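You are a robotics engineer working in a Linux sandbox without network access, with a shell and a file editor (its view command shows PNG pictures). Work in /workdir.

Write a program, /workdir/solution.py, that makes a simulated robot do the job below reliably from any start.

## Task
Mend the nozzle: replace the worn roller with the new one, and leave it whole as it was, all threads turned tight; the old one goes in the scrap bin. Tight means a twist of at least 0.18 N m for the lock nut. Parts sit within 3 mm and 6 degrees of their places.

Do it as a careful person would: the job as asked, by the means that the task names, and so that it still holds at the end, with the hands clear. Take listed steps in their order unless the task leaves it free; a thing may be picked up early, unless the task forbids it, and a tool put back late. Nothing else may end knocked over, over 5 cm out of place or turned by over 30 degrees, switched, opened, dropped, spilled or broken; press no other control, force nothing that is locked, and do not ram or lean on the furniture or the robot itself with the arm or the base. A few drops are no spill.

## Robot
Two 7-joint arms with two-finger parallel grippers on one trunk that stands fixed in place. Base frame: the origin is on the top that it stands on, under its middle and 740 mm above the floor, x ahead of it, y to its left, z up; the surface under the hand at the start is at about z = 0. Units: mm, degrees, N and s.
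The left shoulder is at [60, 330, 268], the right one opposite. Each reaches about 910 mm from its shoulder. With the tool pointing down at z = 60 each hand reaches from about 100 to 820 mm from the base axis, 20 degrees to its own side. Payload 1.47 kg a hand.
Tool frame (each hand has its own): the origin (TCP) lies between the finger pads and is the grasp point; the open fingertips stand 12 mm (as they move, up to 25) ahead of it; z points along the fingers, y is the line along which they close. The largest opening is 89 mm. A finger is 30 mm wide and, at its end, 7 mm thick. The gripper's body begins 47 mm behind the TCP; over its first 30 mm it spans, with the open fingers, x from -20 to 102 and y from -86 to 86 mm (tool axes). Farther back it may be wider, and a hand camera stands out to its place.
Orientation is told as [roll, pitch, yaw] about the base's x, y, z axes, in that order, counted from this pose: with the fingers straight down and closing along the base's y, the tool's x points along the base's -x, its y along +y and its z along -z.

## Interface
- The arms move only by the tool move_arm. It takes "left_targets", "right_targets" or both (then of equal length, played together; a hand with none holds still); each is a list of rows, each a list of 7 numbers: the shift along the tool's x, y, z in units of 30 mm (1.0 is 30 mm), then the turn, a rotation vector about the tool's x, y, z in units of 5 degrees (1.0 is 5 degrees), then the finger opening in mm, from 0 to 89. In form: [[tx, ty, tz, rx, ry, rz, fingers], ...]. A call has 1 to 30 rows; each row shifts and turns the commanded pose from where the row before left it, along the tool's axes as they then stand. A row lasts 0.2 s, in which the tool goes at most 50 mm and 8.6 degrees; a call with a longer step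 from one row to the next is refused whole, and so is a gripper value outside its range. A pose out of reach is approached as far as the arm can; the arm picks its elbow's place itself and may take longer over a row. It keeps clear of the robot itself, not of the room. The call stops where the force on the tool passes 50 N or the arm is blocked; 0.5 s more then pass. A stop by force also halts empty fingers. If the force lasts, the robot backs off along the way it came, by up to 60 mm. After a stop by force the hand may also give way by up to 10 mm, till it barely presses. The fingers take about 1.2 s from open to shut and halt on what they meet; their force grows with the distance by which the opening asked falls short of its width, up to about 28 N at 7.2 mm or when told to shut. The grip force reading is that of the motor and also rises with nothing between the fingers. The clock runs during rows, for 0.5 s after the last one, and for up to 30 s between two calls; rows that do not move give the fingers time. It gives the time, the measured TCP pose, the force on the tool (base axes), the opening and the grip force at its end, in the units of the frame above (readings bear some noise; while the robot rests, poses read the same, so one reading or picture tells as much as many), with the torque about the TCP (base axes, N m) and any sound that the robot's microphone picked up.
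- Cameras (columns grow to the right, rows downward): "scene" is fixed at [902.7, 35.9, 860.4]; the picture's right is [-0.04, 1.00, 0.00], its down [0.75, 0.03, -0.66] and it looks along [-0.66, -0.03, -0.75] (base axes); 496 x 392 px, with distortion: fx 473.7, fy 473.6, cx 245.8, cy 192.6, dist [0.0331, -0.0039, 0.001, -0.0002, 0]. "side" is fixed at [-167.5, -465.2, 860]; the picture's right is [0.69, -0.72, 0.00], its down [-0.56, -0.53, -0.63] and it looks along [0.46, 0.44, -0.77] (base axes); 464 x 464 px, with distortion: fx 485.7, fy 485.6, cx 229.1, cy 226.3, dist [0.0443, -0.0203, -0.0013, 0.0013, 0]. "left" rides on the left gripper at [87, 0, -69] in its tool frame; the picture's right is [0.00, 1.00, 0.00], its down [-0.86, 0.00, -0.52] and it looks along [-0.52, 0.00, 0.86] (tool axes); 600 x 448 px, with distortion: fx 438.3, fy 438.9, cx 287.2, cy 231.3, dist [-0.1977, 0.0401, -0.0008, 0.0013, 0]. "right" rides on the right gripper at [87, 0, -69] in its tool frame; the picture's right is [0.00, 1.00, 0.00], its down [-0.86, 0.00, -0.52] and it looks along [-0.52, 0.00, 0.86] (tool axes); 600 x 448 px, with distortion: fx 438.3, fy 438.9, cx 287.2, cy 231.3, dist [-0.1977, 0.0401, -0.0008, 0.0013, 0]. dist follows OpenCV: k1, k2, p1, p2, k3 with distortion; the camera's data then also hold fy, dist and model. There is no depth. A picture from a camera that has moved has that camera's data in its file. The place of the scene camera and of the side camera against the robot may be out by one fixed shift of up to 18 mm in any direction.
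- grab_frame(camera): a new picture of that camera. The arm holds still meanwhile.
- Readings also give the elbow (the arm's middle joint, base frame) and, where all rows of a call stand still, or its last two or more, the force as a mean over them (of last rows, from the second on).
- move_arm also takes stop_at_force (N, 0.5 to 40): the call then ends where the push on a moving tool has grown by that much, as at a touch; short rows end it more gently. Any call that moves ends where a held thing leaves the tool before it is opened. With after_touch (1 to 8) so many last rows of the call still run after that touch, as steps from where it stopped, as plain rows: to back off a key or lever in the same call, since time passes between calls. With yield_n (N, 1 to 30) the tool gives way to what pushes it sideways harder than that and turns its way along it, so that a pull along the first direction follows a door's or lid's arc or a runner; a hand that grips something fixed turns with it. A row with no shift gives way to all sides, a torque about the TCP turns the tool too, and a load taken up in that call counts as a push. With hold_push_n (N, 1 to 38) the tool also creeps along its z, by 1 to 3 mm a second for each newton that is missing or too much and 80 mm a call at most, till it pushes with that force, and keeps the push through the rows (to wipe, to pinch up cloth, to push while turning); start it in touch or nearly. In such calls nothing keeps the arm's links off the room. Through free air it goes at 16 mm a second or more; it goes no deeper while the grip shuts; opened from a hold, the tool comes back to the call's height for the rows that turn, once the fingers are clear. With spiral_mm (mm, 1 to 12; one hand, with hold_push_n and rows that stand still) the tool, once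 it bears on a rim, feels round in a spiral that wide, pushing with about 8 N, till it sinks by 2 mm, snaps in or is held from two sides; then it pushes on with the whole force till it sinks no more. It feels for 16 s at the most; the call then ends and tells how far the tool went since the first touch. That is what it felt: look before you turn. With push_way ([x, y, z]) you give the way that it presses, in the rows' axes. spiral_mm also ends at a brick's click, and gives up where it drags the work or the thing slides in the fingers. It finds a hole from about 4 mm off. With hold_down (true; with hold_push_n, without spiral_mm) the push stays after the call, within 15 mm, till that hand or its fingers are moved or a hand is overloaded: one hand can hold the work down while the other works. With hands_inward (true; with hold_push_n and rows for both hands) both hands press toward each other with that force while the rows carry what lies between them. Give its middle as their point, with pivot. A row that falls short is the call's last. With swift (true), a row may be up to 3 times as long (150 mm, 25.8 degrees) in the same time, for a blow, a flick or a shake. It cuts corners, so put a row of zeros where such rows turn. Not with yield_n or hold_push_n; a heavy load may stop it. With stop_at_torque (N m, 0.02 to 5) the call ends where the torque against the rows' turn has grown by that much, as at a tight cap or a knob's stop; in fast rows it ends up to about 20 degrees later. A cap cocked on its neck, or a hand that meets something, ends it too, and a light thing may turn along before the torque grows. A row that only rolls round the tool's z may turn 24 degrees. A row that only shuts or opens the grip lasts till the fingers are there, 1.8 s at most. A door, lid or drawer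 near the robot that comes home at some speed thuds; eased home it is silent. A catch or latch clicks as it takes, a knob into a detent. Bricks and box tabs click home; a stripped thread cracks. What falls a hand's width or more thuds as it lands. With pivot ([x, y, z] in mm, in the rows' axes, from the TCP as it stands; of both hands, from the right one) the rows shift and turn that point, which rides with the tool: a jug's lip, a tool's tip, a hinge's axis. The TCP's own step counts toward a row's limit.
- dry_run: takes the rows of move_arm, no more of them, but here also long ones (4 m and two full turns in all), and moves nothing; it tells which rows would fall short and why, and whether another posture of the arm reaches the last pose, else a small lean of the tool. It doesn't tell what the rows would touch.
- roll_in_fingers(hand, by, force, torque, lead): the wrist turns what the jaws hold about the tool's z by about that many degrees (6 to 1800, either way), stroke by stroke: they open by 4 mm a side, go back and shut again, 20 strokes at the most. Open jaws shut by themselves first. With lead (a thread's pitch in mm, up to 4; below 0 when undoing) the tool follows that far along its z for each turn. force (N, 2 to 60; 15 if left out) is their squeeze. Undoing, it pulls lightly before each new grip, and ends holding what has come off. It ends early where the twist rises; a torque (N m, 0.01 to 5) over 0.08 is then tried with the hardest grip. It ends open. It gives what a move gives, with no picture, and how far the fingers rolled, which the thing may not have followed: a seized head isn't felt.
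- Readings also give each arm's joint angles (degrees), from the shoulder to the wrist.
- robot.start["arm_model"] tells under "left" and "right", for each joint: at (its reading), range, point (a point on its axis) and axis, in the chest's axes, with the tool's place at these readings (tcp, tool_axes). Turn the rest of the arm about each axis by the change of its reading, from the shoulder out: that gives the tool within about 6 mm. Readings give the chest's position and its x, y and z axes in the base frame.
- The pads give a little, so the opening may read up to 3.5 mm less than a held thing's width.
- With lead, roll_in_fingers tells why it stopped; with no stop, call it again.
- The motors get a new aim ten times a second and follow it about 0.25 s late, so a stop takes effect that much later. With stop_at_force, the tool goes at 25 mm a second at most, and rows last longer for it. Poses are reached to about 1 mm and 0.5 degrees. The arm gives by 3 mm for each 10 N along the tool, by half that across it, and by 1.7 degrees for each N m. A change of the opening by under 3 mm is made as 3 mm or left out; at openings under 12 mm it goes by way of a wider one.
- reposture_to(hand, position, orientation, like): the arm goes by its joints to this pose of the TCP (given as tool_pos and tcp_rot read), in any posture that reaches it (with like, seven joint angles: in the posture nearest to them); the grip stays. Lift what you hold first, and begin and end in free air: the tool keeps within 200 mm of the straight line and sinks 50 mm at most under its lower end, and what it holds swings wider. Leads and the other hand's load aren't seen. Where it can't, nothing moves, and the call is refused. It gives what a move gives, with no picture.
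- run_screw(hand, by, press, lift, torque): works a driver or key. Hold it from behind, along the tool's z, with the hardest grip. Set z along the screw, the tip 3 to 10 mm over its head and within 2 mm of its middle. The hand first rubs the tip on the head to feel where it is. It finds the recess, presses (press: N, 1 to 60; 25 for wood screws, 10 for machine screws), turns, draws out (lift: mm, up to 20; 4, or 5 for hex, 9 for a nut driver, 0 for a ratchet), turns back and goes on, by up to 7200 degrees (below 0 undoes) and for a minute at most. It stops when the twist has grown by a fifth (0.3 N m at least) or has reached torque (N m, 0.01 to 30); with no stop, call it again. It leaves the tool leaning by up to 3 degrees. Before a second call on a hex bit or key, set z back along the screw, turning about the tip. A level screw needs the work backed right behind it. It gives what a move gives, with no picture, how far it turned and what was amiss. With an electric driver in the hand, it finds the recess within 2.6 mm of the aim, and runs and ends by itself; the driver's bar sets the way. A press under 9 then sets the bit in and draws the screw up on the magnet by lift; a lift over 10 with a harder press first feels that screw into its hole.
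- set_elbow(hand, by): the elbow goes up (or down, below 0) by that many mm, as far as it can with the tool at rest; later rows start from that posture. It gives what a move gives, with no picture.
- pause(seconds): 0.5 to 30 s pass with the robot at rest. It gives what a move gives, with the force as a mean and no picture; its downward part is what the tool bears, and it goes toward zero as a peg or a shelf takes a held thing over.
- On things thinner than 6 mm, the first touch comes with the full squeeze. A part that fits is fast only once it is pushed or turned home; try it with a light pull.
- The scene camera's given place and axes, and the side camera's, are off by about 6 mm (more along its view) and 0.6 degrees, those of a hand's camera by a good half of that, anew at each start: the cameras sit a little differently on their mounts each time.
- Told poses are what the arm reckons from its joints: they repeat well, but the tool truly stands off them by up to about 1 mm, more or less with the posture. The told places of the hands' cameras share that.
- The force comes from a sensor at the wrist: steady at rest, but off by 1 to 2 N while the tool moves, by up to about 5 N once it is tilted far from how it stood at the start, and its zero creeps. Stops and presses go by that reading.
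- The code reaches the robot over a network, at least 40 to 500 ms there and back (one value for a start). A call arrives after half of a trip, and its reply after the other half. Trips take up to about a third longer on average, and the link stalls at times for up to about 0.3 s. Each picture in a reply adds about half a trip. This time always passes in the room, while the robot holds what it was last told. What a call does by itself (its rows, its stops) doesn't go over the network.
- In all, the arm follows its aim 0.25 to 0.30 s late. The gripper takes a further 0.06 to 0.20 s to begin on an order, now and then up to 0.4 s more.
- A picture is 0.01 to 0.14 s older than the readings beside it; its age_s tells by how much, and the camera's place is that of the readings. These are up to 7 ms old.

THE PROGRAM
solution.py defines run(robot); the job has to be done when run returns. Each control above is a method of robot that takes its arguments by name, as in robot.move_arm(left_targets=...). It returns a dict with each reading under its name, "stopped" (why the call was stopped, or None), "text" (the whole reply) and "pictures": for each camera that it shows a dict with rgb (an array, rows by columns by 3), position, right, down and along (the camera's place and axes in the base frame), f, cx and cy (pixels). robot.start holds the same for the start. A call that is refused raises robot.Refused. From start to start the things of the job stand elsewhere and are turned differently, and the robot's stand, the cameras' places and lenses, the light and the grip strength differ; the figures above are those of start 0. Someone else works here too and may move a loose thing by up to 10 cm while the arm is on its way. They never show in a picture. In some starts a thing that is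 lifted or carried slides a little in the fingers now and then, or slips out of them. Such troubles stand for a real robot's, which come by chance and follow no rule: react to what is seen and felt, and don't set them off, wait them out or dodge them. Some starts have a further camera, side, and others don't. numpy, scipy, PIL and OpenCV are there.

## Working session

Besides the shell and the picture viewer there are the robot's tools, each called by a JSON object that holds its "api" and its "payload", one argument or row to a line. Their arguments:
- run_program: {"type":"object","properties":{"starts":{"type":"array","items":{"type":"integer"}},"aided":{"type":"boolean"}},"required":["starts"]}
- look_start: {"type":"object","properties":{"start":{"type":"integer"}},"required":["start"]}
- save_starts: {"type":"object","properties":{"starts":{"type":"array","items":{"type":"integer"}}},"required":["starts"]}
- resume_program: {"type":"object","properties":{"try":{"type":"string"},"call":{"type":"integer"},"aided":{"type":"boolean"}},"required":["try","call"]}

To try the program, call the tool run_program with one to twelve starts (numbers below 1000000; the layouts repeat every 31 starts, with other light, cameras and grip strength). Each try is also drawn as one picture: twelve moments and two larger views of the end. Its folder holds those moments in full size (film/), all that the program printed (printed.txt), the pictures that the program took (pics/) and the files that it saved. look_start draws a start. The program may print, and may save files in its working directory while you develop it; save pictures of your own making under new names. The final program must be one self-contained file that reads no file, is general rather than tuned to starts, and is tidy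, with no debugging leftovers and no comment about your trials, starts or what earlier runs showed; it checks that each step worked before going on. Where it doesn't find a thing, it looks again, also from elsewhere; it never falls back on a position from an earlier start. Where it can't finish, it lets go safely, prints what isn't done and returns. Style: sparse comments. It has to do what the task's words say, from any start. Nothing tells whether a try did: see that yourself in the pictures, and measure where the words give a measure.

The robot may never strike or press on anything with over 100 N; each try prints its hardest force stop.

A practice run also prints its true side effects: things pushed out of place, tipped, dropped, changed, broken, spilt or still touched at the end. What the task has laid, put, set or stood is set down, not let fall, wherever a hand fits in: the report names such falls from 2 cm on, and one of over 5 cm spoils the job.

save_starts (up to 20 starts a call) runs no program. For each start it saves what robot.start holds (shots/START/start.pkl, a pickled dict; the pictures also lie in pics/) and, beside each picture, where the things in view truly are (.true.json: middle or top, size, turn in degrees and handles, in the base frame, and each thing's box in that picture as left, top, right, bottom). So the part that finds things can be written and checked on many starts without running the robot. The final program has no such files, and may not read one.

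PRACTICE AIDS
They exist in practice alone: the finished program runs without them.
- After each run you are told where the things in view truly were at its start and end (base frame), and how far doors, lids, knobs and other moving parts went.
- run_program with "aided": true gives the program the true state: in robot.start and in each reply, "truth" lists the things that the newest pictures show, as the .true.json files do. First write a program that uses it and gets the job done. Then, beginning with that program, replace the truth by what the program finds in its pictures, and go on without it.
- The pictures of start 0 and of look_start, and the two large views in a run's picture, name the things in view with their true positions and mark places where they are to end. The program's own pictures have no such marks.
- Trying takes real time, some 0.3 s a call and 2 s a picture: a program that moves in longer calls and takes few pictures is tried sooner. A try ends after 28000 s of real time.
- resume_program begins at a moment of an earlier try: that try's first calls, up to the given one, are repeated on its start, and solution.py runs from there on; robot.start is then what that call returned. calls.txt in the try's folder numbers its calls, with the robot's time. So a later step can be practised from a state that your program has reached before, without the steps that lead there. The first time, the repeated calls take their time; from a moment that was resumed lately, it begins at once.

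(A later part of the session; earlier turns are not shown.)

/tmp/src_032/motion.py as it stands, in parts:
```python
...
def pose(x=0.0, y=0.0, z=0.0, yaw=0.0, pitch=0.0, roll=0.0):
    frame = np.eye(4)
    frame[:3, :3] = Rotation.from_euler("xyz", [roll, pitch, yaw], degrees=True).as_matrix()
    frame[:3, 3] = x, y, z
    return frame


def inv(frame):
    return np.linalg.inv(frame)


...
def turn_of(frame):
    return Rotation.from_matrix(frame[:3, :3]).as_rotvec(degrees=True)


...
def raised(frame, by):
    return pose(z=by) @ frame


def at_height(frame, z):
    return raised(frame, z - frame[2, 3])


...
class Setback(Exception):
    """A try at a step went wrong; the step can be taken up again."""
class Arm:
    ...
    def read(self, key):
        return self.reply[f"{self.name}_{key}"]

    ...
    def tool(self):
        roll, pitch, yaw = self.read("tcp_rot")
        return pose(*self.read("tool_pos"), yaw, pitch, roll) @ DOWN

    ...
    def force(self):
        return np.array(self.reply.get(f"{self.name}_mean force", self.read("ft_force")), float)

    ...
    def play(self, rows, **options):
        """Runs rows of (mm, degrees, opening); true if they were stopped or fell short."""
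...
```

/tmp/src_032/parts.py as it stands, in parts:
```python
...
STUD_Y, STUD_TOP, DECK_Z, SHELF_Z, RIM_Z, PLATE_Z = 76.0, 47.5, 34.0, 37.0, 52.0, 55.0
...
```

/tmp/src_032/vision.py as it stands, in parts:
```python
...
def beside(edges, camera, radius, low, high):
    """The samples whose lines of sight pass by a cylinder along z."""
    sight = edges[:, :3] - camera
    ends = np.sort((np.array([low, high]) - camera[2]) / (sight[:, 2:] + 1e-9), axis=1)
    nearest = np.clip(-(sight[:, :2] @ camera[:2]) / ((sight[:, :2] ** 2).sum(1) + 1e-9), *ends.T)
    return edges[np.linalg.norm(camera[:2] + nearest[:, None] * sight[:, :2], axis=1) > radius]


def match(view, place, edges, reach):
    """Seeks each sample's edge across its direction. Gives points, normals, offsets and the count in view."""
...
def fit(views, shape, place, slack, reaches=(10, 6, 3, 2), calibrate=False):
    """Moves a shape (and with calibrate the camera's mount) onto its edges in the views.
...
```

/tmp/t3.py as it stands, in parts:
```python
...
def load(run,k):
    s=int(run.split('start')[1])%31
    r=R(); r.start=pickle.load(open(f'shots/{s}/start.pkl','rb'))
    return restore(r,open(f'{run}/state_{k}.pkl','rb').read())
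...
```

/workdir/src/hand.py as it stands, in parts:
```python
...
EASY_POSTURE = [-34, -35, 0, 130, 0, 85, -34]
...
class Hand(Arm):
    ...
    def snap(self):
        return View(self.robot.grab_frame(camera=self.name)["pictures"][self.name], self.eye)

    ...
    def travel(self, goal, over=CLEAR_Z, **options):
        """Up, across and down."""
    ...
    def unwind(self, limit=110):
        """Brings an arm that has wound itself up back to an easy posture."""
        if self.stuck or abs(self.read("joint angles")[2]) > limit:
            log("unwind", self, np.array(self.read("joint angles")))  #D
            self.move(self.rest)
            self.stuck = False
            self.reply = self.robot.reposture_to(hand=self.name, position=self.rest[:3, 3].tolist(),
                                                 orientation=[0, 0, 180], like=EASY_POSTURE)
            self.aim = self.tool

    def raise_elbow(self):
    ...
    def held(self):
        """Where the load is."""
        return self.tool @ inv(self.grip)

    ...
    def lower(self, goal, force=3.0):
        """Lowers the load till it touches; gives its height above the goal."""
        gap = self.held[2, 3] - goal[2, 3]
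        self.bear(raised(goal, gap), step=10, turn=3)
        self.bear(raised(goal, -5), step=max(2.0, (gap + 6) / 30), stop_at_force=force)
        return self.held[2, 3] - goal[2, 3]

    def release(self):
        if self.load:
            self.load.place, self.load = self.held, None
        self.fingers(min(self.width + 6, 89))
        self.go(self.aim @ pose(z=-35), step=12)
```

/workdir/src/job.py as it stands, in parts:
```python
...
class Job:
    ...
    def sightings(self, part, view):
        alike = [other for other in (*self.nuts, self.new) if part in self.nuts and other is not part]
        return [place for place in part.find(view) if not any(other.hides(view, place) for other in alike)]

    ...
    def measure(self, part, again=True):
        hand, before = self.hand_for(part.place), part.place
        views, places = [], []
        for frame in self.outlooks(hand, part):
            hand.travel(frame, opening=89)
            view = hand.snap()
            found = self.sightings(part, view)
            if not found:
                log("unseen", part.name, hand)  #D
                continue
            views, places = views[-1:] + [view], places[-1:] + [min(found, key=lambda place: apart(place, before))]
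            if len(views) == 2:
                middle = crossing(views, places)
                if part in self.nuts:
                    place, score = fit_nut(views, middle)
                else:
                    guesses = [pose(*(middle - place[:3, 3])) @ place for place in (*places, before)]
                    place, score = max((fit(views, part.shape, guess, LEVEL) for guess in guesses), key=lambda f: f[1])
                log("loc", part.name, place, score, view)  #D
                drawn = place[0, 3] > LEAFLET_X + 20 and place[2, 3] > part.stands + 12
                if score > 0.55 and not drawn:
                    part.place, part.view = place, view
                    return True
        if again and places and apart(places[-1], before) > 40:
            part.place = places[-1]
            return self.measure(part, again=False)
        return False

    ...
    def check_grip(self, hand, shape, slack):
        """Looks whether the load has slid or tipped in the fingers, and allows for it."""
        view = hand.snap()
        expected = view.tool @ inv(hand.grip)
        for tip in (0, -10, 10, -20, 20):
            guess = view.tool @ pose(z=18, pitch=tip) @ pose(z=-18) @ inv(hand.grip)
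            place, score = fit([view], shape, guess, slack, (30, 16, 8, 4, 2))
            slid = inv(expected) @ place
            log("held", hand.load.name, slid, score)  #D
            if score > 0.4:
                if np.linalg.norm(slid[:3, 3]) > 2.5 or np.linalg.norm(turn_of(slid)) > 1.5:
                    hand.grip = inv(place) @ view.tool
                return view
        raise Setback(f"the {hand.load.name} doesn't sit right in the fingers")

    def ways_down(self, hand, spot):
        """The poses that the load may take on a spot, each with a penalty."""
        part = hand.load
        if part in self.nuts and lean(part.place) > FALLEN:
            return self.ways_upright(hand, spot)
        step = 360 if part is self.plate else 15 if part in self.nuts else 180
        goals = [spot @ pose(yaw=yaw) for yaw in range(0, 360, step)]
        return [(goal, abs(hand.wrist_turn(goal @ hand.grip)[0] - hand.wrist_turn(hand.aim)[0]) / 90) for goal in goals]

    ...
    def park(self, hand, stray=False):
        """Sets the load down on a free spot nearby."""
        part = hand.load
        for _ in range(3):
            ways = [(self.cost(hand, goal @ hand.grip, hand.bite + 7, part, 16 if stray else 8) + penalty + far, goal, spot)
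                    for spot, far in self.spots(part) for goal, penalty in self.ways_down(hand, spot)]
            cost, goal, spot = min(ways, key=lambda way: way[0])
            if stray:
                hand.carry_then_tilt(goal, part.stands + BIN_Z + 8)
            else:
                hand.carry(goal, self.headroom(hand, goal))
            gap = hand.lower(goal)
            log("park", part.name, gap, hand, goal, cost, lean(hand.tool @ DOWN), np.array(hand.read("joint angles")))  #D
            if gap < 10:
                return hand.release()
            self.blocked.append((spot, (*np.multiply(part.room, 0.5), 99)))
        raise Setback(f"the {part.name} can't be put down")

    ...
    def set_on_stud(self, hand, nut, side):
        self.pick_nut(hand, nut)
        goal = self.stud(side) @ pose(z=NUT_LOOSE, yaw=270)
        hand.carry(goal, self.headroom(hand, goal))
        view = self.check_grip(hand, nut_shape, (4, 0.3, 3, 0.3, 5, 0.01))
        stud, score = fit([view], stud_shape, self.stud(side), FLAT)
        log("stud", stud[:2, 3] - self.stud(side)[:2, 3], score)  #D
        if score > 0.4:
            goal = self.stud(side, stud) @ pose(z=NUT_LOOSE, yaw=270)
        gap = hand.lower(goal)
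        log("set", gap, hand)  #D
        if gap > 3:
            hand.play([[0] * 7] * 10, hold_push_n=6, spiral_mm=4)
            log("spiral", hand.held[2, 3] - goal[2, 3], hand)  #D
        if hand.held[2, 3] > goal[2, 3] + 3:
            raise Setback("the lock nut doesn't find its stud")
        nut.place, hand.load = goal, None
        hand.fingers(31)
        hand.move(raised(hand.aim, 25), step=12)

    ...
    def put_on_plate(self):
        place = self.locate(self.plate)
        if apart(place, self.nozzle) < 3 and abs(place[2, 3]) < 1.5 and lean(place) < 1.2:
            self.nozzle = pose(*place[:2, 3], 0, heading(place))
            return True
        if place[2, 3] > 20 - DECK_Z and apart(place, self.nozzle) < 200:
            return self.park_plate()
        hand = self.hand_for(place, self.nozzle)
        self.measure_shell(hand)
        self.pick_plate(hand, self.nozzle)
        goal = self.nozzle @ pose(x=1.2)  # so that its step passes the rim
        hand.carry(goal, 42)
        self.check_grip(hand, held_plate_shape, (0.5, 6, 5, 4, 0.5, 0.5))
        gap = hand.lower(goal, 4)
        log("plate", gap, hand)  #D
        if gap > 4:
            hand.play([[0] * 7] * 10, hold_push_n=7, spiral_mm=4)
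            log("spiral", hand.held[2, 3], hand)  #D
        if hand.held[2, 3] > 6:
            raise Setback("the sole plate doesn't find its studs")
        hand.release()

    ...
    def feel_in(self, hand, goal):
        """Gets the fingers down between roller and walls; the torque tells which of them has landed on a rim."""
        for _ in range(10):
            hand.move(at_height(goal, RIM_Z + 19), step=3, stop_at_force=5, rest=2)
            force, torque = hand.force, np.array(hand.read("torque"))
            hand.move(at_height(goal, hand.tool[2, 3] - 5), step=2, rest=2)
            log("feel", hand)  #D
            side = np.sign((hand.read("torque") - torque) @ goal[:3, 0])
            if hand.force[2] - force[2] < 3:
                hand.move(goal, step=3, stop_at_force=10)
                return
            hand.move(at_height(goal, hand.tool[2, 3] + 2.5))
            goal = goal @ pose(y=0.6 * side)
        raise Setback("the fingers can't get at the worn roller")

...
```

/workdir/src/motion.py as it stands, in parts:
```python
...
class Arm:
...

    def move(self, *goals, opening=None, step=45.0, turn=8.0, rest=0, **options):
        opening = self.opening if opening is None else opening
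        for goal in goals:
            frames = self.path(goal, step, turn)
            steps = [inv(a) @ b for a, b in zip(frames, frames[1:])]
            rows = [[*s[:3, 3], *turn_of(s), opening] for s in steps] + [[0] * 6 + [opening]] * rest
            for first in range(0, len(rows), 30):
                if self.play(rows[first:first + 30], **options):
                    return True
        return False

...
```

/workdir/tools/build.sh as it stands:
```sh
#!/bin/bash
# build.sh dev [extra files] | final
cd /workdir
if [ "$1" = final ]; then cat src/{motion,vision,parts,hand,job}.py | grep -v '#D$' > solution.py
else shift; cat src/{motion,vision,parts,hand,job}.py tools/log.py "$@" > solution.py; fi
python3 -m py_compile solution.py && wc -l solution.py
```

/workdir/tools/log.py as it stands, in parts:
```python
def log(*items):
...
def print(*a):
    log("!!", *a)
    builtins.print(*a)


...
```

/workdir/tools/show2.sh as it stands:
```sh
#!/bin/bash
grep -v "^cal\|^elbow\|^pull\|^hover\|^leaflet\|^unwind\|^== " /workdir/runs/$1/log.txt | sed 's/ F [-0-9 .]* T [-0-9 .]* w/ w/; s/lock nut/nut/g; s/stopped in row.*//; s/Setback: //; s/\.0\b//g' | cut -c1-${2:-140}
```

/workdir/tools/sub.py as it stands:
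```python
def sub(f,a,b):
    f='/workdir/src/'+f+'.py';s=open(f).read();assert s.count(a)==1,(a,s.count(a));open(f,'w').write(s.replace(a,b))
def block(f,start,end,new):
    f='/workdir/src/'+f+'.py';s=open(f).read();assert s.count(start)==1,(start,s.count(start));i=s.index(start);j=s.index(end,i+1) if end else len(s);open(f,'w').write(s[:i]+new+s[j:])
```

```bash
cd /workdir; cat > /tmp/x1.py <<'E'


def run(robot):
    def show(r): print(r["t"], *[r["right_"+k] for k in ("tool_pos", "tcp_rot", "ft_force", "torque", "grip_width")], r["stopped"]); return r
    def go(rows, **o): return show(robot.move_arm(right_targets=rows, **o))
    r = go([[0]*6+[20.5]]*3)
    try:
        x, y, z = r["right_tool_pos"]
        show(robot.reposture_to(hand="right", position=[x, y, z + 1], orientation=r["right_tcp_rot"], like=r["right_joint angles"]))
    except robot.Refused as e:
        print(e)
        show(robot.set_elbow(hand="right", by=5))
    go([[0,0,-4/30,0,0,0,20.5]])
    go([[0,0,-10/30,0,0,0,20.5]]*3)
E
tools/build.sh dev /tmp/x1.py
```

```text
1529 solution.py
```

{"api": "resume_program", "payload": {
  "try": "032_start25",
  "call": 329
}}

```text
start 25: the program ran to its end; ended at 656 s after 4 calls; force stops 0; side effects: none; picture: runs/036_start25/film.png
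truly, at the start (base frame, mm): new roller middle [267.0, -411.0, 23.0], turned -24.0 degrees; sole plate middle [306.0, -30.0, 45.0], turned -90.0 degrees; lock nut middle [352.0, 46.0, 46.0], turned -90.0 degrees; lock nut middle [352.0, -106.0, 46.0], turned -90.0 degrees; worn roller middle [284.0, -30.0, 36.0], turned -90.0 degrees; scrap bin top [265.0, 295.0, 8.0], turned -90.0 degrees; scrap bin middle [265.0, 295.0, 35.0], turned -90.0 degrees; turbo nozzle middle [338.0, -30.0, 31.0], turned -90.0 degrees; leaflet middle [633.0, -86.0, 133.0], turned -91.0 degrees
truly, at the end (base frame, mm): new roller middle [285.0, -31.0, 36.0], turned 90.0 degrees; sole plate middle [305.0, -31.0, 45.0], turned -89.0 degrees; lock nut middle [388.0, 156.0, 9.0], turned 45.0 degrees; lock nut middle [304.0, -209.0, 9.0], turned 75.0 degrees; worn roller middle [267.0, 297.0, 28.0], turned -90.0 degrees; scrap bin top [265.0, 295.0, 8.0], turned -90.0 degrees; turbo nozzle middle [339.0, -30.0, 31.0], turned -89.0 degrees; leaflet middle [633.0, -86.0, 133.0], turned -91.0 degrees; scrap bin middle [265.0, 295.0, 35.0], turned -90.0 degrees
652.7 [352.7, -29.8, 64.2] [-0.4, 0.0, 91.4] [-0.8, -0.3, -0.1] [0.05, -0.12, 0.0] 20.5 None
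654.3 [352.7, -29.8, 65.1] [-0.4, 0.0, 91.4] [-0.8, -0.2, -0.2] [0.05, -0.12, -0.01] 20.5 None
655.1 [352.7, -29.8, 69.3] [-0.4, -0.1, 91.4] [-0.7, -0.3, -0.2] [0.05, -0.12, 0.0] 20.5 None
656.3 [352.6, -29.9, 99.4] [-0.4, -0.1, 91.4] [-0.7, -0.2, 0.0] [0.05, -0.11, -0.01] 20.5 None
```

```bash
cd /workdir; cat > /tmp/pl4.py <<'E'
import re,glob,collections
D=collections.defaultdict(list)
for f in sorted(glob.glob('runs/02[6-9]*/log.txt')+glob.glob('runs/032*/log.txt')):
    L=open(f).read().splitlines()
    for i,l in enumerate(L):
        m=re.match(r'held (.*) <.*> (\S+)',l)
        if m and not L[i-1].startswith('held '+m[1]) or (m and float(L[i-1].split()[-1])>0.4):
            D[m[1]].append((float(m[2]),f[5:8]+f[14:-8]))
for k,v in D.items():
    v.sort(); print(k,len(v),' '.join('%.2f(%s)'%x for x in v[:14]),' median',v[len(v)//2][0])
D=collections.defaultdict(list)
for f in sorted(glob.glob('runs/02[6-9]*/log.txt')+glob.glob('runs/032*/log.txt')):
    for l in open(f):
        m=re.match(r'(hover|loc) (.*?) [<(].*[>)] (\S+)',l)
        if m: D[m[1]+' '+m[2]].append((float(m[3]),f[5:8]+f[14:-8]))
        m=re.match(r'(shell|cal \w+) <.*?> (\S+)',l)
        if m: D[m[1]].append((float(m[2]),f[5:8]+f[14:-8]))
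for k,v in D.items():
    v.sort(); print(k,len(v),' '.join('%.2f(%s)'%x for x in v[:12]),' median',v[len(v)//2][0])
E
python3 /tmp/pl4.py; tools/show2.sh 032_start24 | sed -n '/^feel/,/^loc new/p'
```

```text
worn roller 72 0.31(03224) 0.34(0327) 0.36(0264) 0.38(03224) 0.39(02916) 0.40(03228) 0.41(03229) 0.42(0327) 0.43(02914) 0.43(0293) 0.43(0293) 0.43(03222) 0.44(02912) 0.44(02912)  median 0.5
new roller 36 0.56(02916) 0.61(03229) 0.63(0293) 0.63(0327) 0.64(03228) 0.65(03230) 0.66(03226) 0.67(0261) 0.67(02912) 0.67(0299) 0.67(03222) 0.68(02610) 0.68(02617) 0.68(0262)  median 0.68
sole plate 36 0.70(02919) 0.71(02918) 0.73(03230) 0.75(02613) 0.76(0261) 0.76(03225) 0.77(02617) 0.77(0264) 0.77(02912) 0.78(0262) 0.78(02627) 0.78(02911) 0.78(02915) 0.78(02915)  median 0.79
lock nut 53 0.31(0327) 0.32(0327) 0.42(0327) 0.43(0327) 0.47(02610) 0.49(0294) 0.50(0293) 0.54(0264) 0.54(03230) 0.56(02912) 0.57(02911) 0.57(03229) 0.58(02914) 0.60(02610)  median 0.64
cal left 48 0.92(02918) 0.93(0266) 0.94(0262) 0.94(0263) 0.94(02721) 0.94(02819) 0.94(02821) 0.94(02911) 0.94(02916) 0.94(02919) 0.94(03221) 0.94(03224)  median 0.95
cal right 48 0.95(02613) 0.95(02721) 0.95(02813) 0.95(02819) 0.95(02821) 0.95(02919) 0.95(03221) 0.95(03228) 0.95(03229) 0.96(02610) 0.96(0266) 0.96(02810)  median 0.97
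loc lock nut 509 0.07(02819) 0.08(02721) 0.08(02721) 0.09(02819) 0.10(02721) 0.10(02819) 0.10(02819) 0.11(02819) 0.12(02819) 0.16(02819) 0.18(02721) 0.18(02721)  median 0.93
hover lock nut 386 0.00(02827) 0.19(0285) 0.21(0285) 0.32(0285) 0.41(0285) 0.42(0278) 0.44(0273) 0.45(0273) 0.46(0273) 0.54(0285) 0.57(0285) 0.62(0285)  median 1.0
loc sole plate 299 0.03(03226) 0.06(03226) 0.14(02627) 0.14(03226) 0.15(02916) 0.19(02916) 0.21(0268) 0.25(0268) 0.30(0268) 0.35(03226) 0.37(02627) 0.87(0268)  median 1.0
hover sole plate 212 0.48(0268) 0.61(03220) 0.61(03220) 0.61(03220) 0.61(03220) 0.61(03220) 0.61(03220) 0.61(03220) 0.62(03230) 0.62(03230) 0.63(03222) 0.63(03230)  median 0.68
loc scrap bin 73 0.82(02617) 0.82(0293) 0.86(0327) 0.87(0263) 0.88(02617) 0.88(0266) 0.88(0268) 0.88(02912) 0.88(02912) 0.88(02915) 0.88(03215) 0.89(0264)  median 0.98
loc worn roller 73 0.58(03224) 0.69(0327) 0.73(02610) 0.73(0293) 0.75(0264) 0.78(0294) 0.79(02617) 0.80(0263) 0.81(0263) 0.81(0293) 0.82(03225) 0.82(03230)  median 0.88
hover worn roller 38 0.57(03224) 0.70(02912) 0.71(03229) 0.73(0265) 0.73(03222) 0.73(03230) 0.74(02916) 0.74(03220) 0.74(03223) 0.74(03230) 0.75(0262) 0.75(0263)  median 0.75
loc new roller 90 0.65(03226) 0.71(0327) 0.72(0261) 0.72(0268) 0.72(02916) 0.73(0266) 0.73(03226) 0.73(03226) 0.74(0268) 0.74(02912) 0.74(03228) 0.75(02617)  median 0.77
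hover new roller 54 0.00(0266) 0.70(0261) 0.71(02918) 0.71(0298) 0.71(03220) 0.71(03229) 0.72(02613) 0.72(0262) 0.73(02627) 0.73(03222) 0.74(0268) 0.74(02912)  median 0.76
shell 212 0.98(02918) 0.99(0261) 0.99(02918) 0.99(03223) 0.99(03230) 1.00(0261) 1.00(02610) 1.00(02610) 1.00(02613) 1.00(02613) 1.00(02613) 1.00(02617)  median 1.0
feel [l t488 p 281.9 -32.4 68.1 w41.2]
worn [l t492 p 282.8 -32.4 68.7 w34.5]
held worn roller <-0.2 -0 -3.8 / -7.2 -0 -0.5> 0.51
held worn roller <0 -0 0.2 / -2.1 0 0.1> 0.38
held worn roller <-0.2 3.1 -0.2 / -3.7 0.1 0.1> 0.37
held worn roller <-0.1 -3.4 -2.2 / -5.6 -0.1 -0.1> 0.34
held worn roller <-0.1 6.5 0.1 / -0.9 0.2 -0> 0.39
held worn roller <-0.1 -6.9 -2 / -7.6 -0.2 -0.3> 0.36
!! the worn roller doesn't sit right in the fingers.
park worn roller 1.17 [l t512 p 396 319.6 56.4 w32.4 STOP] <396 324 20 / 0 0 0> 11.26 7.2 (9.1 -4.6 -4.9 155.1 -14.8 31 -72.6)
loc scrap bin <265.5 295.6 -1.2 / 0 0 -0.1> 1
loc worn roller <396 325.3 19.1 / 0.3 0 -0> 0.58
pick worn roller [l t542 p 396.6 325 35.4 w52] 35.09
worn [l t544 p 396.5 325 35.4 w39.6]
held worn roller <-0.2 -0 1.6 / 1.9 0 -0.3> 0.31
held worn roller <-0.2 -0.6 1.5 / 0.5 0 -0.1> 0.31
held worn roller <-0.1 0.2 -0.4 / -1.6 -0 -0.2> 0.47
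held worn roller <-0.2 -0 2.2 / 1.5 -0 0.1> 0.6
bin 0.53 [l t559 p 266.3 295.1 43.1 w39.6 STOP]
loc scrap bin <265.2 295.4 -1.3 / 0.1 0 -0.1> 1
loc worn roller <265.6 295.7 27.8 / 0.3 -0 -0.1> 0.91
loc new roller <257.7 -276.6 23.2 / -2.3 -0 -90.6> 0.77
```

```bash
cd /workdir; grep -h "^feel\|^worn" runs/02[6-9]*/log.txt runs/032*/log.txt | cut -c1-100 | awk '{printf "%s | ", $0; if ($1=="worn") print ""}' | sed 's/feel \[. t[0-9]* p/f/g; s/worn \[. t[0-9]* p/W/' | cut -c1-260 | head -50; grep -n "worn roller <" runs/032_start24/log.txt | head -3
```

```text
f 283.2 19.6 67.7 F -0 2 4 T -0.01 0.15 -0.04 w40.7] | f 283.8 19.2 66.4 F 0 0 -0 T -0.06 -0.01 0.03 w40.7] | W 284 19.8 52.1 F -0 0 0 T -0.08 -0.03 0.04 w39.7] | 
f 285 -83.4 67.9 F -2 3 6 T 0.07 -0.32 0.1 w40.3] | f 283.8 -83 65.8 F -1 -0 0 T 0.01 -0.14 -0.02 w40.3] | W 283.6 -82.7 51.8 F -1 0 1 T -0.13 -0.14 -0.02 w39.7] | 
f 282.8 -32.3 66.2 F -0 -0 -0 T 0.03 0.03 0.02 w40.8] | W 283.2 -32.5 52.7 F 0 0 0 T 0.16 0 0.03 w40.0] | 
f 283.1 17.2 65.4 F -0 -0 -0 T 0.04 -0.04 0 w41.2] | W 283.4 18.1 51.9 F -0 -0 0 T 0.09 0.03 0 w39.6] | 
f 283.7 -132.3 67.2 F 0 0 1 T -0.07 0.06 0.02 w40.8] | W 283.6 -133.3 53.2 F 0 1 1 T -0.17 0.1 0 w39.4] | 
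f 282.3 171.4 68.1 F -0 -0 0 T -0.02 -0.08 0.02 w41.0] | W 282.4 171.3 51.6 F 0 0 1 T -0.1 0.03 0.02 w39.6] | 
f 287 -131 68.1 F -1 2 4 T -0.03 -0.16 0.06 w41.1] | f 286.1 -131.5 68.4 F -1 2 4 T -0.02 -0.17 0.08 w40.7] | f 285.6 -132.4 68.1 F -0 0 3 T -0.05 -0.12 0.01 w41.1] | f 284.4 -131.2 65.8 F 0 0 -0 T -0.09 -0.03 -0.01 w40.7] | W 283.7 -131.8 52.1 F 1 1 -0 T -0.0
f 284 68.7 68 F -2 4 9 T -0.18 -0.27 0.11 w41.1] | f 283.2 68.5 68.1 F -1 3 8 T -0.1 0.27 -0.07 w41.6] | f 284.2 68.7 68.1 F -2 3 5 T -0.13 -0.13 0.07 w40.8] | f 282.9 68.9 66.5 F 1 0 1 T -0.14 0 0.01 w40.8] | W 283.3 69 52 F 0 1 1 T 0.21 -0.02 0.05 w39.5] | 
f 283 67.6 67.5 F 0 1 1 T -0.17 0 -0.01 w40.8] | W 282.8 68 52.7 F -0 1 1 T 0.15 0.03 0.06 w40.0] | 
f 283.5 68.7 67.8 F -1 2 8 T 0.07 0.32 -0.07 w42.1] | f 284.8 68.4 68.1 F -2 2 8 T 0.07 -0.23 0.06 w41.1] | f 283.5 68.6 67.9 F -1 1 6 T 0.05 0.19 -0.06 w41.6] | f 284.9 68.4 67.9 F -1 1 5 T 0.09 -0.11 0.02 w41.1] | f 283.6 68.6 66.6 F -0 -0 1 T 0.06 -0.04 -0.
f 283.1 -30.4 63.8 F 0 -0 0 T 0 0.02 -0.01 w41.2] | W 283.6 -30 52 F 0 -0 1 T -0.1 0.01 -0.03 w39.6] | 
f 284.6 -133 67.2 F -0 0 -0 T -0.01 -0.03 0.01 w41.2] | W 284.3 -132.9 53.2 F -0 0 -0 T -0.16 -0.03 -0.02 w39.7] | 
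f 283 68 68.2 F -1 3 7 T -0.03 0.27 -0.06 w41.0] | f 283.6 68.6 65.7 F 0 0 -0 T -0.03 0.06 0.01 w40.7] | W 283.7 69.1 51.5 F -0 0 0 T -0.36 0.02 -0.07 w39.5] | 
f 282.3 -33.8 68 F -1 4 8 T 0 0.43 -0.17 w41.3] | f 283 -33.4 67.1 F 1 1 0 T -0.06 0.08 -0.02 w40.8] | W 282.6 -33.4 52.5 F 0 1 1 T -0.54 0.14 -0.11 w39.6] | 
f 282.1 68.2 68.1 F -1 2 6 T 0.07 0.19 -0.07 w41.6] | f 283.2 67.8 66.3 F -0 -0 0 T 0.03 -0.04 -0.02 w41.3] | W 283.3 68 51.9 F -0 0 1 T 0.31 -0.06 0 w39.7] | 
f 281.8 67.9 67.6 F -1 3 7 T -0.05 0.33 -0.06 w42.0] | f 282.6 68.3 64.9 F 0 1 -0 T -0.1 0.06 0.01 w41.2] | W 282.7 67.9 52.4 F 0 1 0 T -0.18 0.04 -0.01 w39.6] | 
f 282.7 68.1 64.6 F -0 -0 0 T 0.01 -0.1 0 w40.8] | W 282.7 68.5 51.7 F -1 -0 1 T -0.05 -0.06 -0.01 w39.6] | 
f 283.7 17.6 65.1 F 0 0 0 T -0.01 0.03 0 w40.5] | W 283.9 17.5 52.9 F 0 0 0 T -0.26 0.08 -0.04 w40.0] | 
f 285.4 -131.6 67.8 F -2 2 7 T 0.08 -0.31 0.08 w41.2] | f 283.5 -132.3 66.1 F -1 -0 1 T 0.03 -0.18 0.01 w41.2] | W 284 -131.8 52.3 F -1 -0 1 T -0.11 -0.08 0.01 w39.5] | 
f 282.8 -32 67.6 F -1 4 7 T -0.01 0.26 -0.07 w41.6] | f 284.1 -31.8 67.9 F -2 3 6 T -0.02 -0.17 0.08 w41.2] | f 283.3 -31.1 65.9 F 0 1 -0 T -0.07 -0.01 0.01 w41.2] | W 283.1 -31.3 53.5 F -0 1 0 T 0.12 -0.12 0.01 w39.6] | 
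f 287.1 -132.3 68.2 F 0 1 2 T -0.04 -0.12 0 w40.7] | W 286.1 -132.3 68.5 F -1 0 2 T -0.07 0 -0.02 w34.8] | 
f 283.1 70.3 64.4 F -0 1 1 T -0.15 0 -0.01 w40.3] | W 283.5 69.9 51.7 F -0 1 1 T -0.43 -0.04 -0.08 w39.5] | 
f 284.8 -132.4 65.2 F -0 0 -0 T -0.01 -0.04 0.01 w40.3] | W 284.7 -132.1 51.8 F -0 -0 0 T 0.15 -0.07 0.01 w39.7] | 
f 282.9 68.4 67.8 F -2 3 7 T -0.03 0.3 -0.07 w41.4] | f 283.8 68.7 66.3 F 0 0 -0 T -0.01 0.03 0 w41.0] | W 283.7 68.6 51.7 F -0 0 0 T -0.34 0.01 -0.08 w39.5] | 
f 282.1 68.7 66.5 F -0 0 0 T 0 -0.1 0 w40.5] | W 282.5 68.5 51.2 F -1 0 1 T -0.09 -0.12 0.03 w39.6] | 
f 282.6 -132.2 68 F 1 -0 0 T -0.02 0.06 0 w41.3] | W 282.7 -132.1 53.4 F 0 -0 0 T -0.13 0.06 -0.02 w39.7] | 
f 282.5 -31.3 65.4 F -0 -0 0 T 0.01 -0.02 0 w40.7] | W 282.7 -31.7 52.9 F -1 0 1 T 0.36 -0.01 0.04 w39.7] | 
f 283.1 -81.9 65.1 F 0 -0 0 T 0.07 0.01 0.01 w40.8] | W 283.1 -82.2 52.6 F 0 -0 1 T -0.08 -0.01 -0.02 w39.6] | 
f 284.4 16.9 67.9 F 0 -0 2 T -0.01 -0.11 -0.06 w41.3] | W 284.3 17.2 68.3 F -0 -0 1 T -0.01 -0.01 -0.01 w34.8] | 
f 281.9 -32.4 68.1 F -0 0 2 T 0.03 0.06 -0.03 w41.2] | W 282.8 -32.4 68.7 F 0 -0 1 T 0 -0.05 0.02 w34.5] | 
W 396.5 325 35.4 F -1 -0 0 T -0.34 -0.01 -0.11 w39.6] | 
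f 281.7 -33.5 67.4 F -0 2 5 T -0.01 0.3 -0.08 w41.2] | f 283.4 -32.9 67.6 F -0 1 3 T -0.05 -0.03 0.01 w40.8] | f 283.5 -32.7 67.7 F -1 2 4 T -0.03 -0.05 0.04 w40.8] | f 282.1 -32.4 66.5 F 1 0 -0 T -0.04 0.09 -0.01 w40.8] | W 282.7 -32.1 53.6 F 0 0 0 T -0.04 0.
f 285.5 18.4 67.7 F -2 2 5 T -0.07 -0.17 0.05 w41.1] | f 284.4 18 65.5 F -0 1 0 T -0.11 -0.05 -0.01 w41.6] | W 284.5 18 52.6 F -1 1 1 T -0.2 -0.08 0 w39.6] | 
f 283.5 -32.5 67.8 F -0 4 8 T -0.05 0.37 -0.07 w41.6] | f 284.2 -31.8 65.7 F 1 1 1 T -0.08 0.1 0.01 w41.2] | W 284.1 -31.7 52 F 1 0 1 T -0.06 0.16 0.01 w39.6] | 
f 283.8 -30.9 68.5 F -1 1 5 T 0.03 -0.06 0.06 w41.3] | f 283 -31.4 68.3 F 0 2 6 T 0.03 0.41 -0.04 w41.6] | f 284 -32.2 68.4 F -0 1 5 T -0.03 0.01 0.04 w41.3] | f 283.3 -31.5 66 F 1 -0 1 T 0.02 0.13 0.01 w41.3] | W 283.1 -31.8 51.4 F 0 -0 1 T 0.22 0.05 0.05 w39
f 282.8 68.2 64.9 F 0 0 0 T 0.03 0.05 0 w40.9] | W 282.6 68.8 51.3 F 0 0 0 T -0.2 0.04 -0.05 w39.5] | 
f 283.5 68 68 F 0 0 -0 T 0.01 0.05 0 w40.9] | W 283.1 68.3 52.8 F 0 0 0 T 0.01 -0.03 -0.03 w39.5] | 
f 283.5 68.9 66.9 F 1 2 3 T -0.13 -0.07 0.01 w41.2] | W 283.8 68.9 67.3 F -0 1 0 T -0.12 -0.02 -0.01 w34.4] | 
27:loc worn roller <282.4 -28.8 36.9 / 0.3 0 -0.1> 0.84
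31:held worn roller <-0.2 -0 -3.8 / -7.2 -0 -0.5> 0.51
32:held worn roller <0 -0 0.2 / -2.1 0 0.1> 0.38
```

```bash
cd /workdir; python3 - <<'E'
exec(open('tools/sub.py').read())
sub('job','''            hand.travel(frame, opening=89)
            view = hand.snap()
            found = self.sightings(part, view)
''','''            try:
                hand.travel(frame, opening=89)
            except Setback:
                if hand.stuck:
                    continue
                raise
            view = hand.snap()
            found = self.sightings(part, view)
''')
block('job','''        expected = view.tool @ inv(hand.grip)
''','''    def ways_down''','''        fits = []
        for tip in (0, -10, 10, -20, 20):
            guess = view.tool @ pose(z=18, pitch=tip) @ pose(z=-18) @ inv(hand.grip)
            place, score = fit([view], shape, guess, slack, (30, 16, 8, 4, 2))
            log("held", hand.load.name, hand.grip @ inv(view.tool) @ place, score)  #D
            fits.append((score - 0.08 * bool(tip), place))
            if fits[-1][0] > 0.4:
                break
        score, place = max(fits, key=lambda f: f[0])
        if score < 0.27:
            raise Setback(f"the {hand.load.name} doesn't sit right in the fingers")
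        slid = hand.grip @ inv(view.tool) @ place
        if np.linalg.norm(slid[:3, 3]) > 2.5 or np.linalg.norm(turn_of(slid)) > 1.5:
            hand.grip = inv(place) @ view.tool
        return view

''')
sub('job','''            if hand.force[2] - force[2] < 3:
                hand.move(goal, step=3, stop_at_force=10)
                return
''','''            if hand.force[2] - force[2] < 3:
                hand.move(goal, step=3, stop_at_force=10)
                if hand.tool[2, 3] < goal[2, 3] + 6:
                    return
''')
sub('job','for _ in range(10):\n            hand.move(at_height(goal, RIM_Z','for _ in range(12):\n            hand.move(at_height(goal, RIM_Z')
sub('job','pose(x=1.2)','pose(x=1.6)')
block('job','''        gap = hand.lower(goal)
        log("set"''','''            raise Setback("the lock nut doesn't find''','''        if not hand.thread_on(goal, 3):
''')
block('job','''        gap = hand.lower(goal, 4)
        log("plate"''','''            raise Setback("the sole plate doesn't find''','''        if not hand.thread_on(goal, 5):
''')
sub('hand','''    def release(self):''','''    def thread_on(self, goal, tolerance):
        """Lowers the load onto the studs, feeling round for them where it lands beside."""
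        gap = self.lower(goal, 3.5)
        log("plate" if tolerance > 3 else "set", gap, self)  #D
        if gap > tolerance:
            self.adrift = not self.play([[0] * 7] * 10, hold_push_n=6, spiral_mm=4)
            log("spiral", self.held[2, 3] - goal[2, 3], self)  #D
        return self.held[2, 3] < goal[2, 3] + tolerance

    def release(self):''')
sub('hand','''            self.stuck = False
            self.reply = self.robot.reposture_to(hand=self.name, position=self.rest[:3, 3].tolist(),
                                                 orientation=[0, 0, 180], like=EASY_POSTURE)
            self.aim = self.tool
''','''            self.stuck = False
            self.reposture(self.rest[:3, 3].tolist(), [0, 0, 180], EASY_POSTURE)
''')
sub('motion','''    def move(self, *goals, opening=None, step=45.0, turn=8.0, rest=0, **options):
        opening = self.opening if opening is None else opening
''','''    def reposture(self, position, orientation, like):
        self.adrift = False
        self.reply = self.robot.reposture_to(hand=self.name, position=position, orientation=orientation, like=like)
        self.aim = self.tool

    def move(self, *goals, opening=None, step=45.0, turn=8.0, rest=0, **options):
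        if self.adrift:  # a spiral that runs out leaves the commanded pose off the true one
            self.reposture(raised(self.tool, 1)[:3, 3].tolist(), self.read("tcp_rot"), self.read("joint angles"))
            log("rebased", self)  #D
        opening = self.opening if opening is None else opening
''')
sub('motion','''        self.aim = self.tool
        self.opening = 0.0 if''','''        self.aim, self.adrift = self.tool, False
        self.opening = 0.0 if''')
E
sed -n '/def set_on_stud/,/def twist/p' src/job.py; sed -n '/def put_on_plate/,/the rollers/p' src/job.py; tools/build.sh dev
```

```text
    def set_on_stud(self, hand, nut, side):
        self.pick_nut(hand, nut)
        goal = self.stud(side) @ pose(z=NUT_LOOSE, yaw=270)
        hand.carry(goal, self.headroom(hand, goal))
        view = self.check_grip(hand, nut_shape, (4, 0.3, 3, 0.3, 5, 0.01))
        stud, score = fit([view], stud_shape, self.stud(side), FLAT)
        log("stud", stud[:2, 3] - self.stud(side)[:2, 3], score)  #D
        if score > 0.4:
            goal = self.stud(side, stud) @ pose(z=NUT_LOOSE, yaw=270)
        if not hand.thread_on(goal, 3):
            raise Setback("the lock nut doesn't find its stud")
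        nut.place, hand.load = goal, None
        hand.fingers(31)
        hand.move(raised(hand.aim, 25), step=12)

    def twist(self, hand):
    def put_on_plate(self):
        place = self.locate(self.plate)
        if apart(place, self.nozzle) < 3 and abs(place[2, 3]) < 1.5 and lean(place) < 1.2:
            self.nozzle = pose(*place[:2, 3], 0, heading(place))
            return True
        if place[2, 3] > 20 - DECK_Z and apart(place, self.nozzle) < 200:
            return self.park_plate()
        hand = self.hand_for(place, self.nozzle)
        self.measure_shell(hand)
        self.pick_plate(hand, self.nozzle)
        goal = self.nozzle @ pose(x=1.6)  # so that its step passes the rim
        hand.carry(goal, 42)
        self.check_grip(hand, held_plate_shape, (0.5, 6, 5, 4, 0.5, 0.5))
        if not hand.thread_on(goal, 5):
            raise Setback("the sole plate doesn't find its studs")
        hand.release()

    # ---- the rollers
1530 solution.py
```

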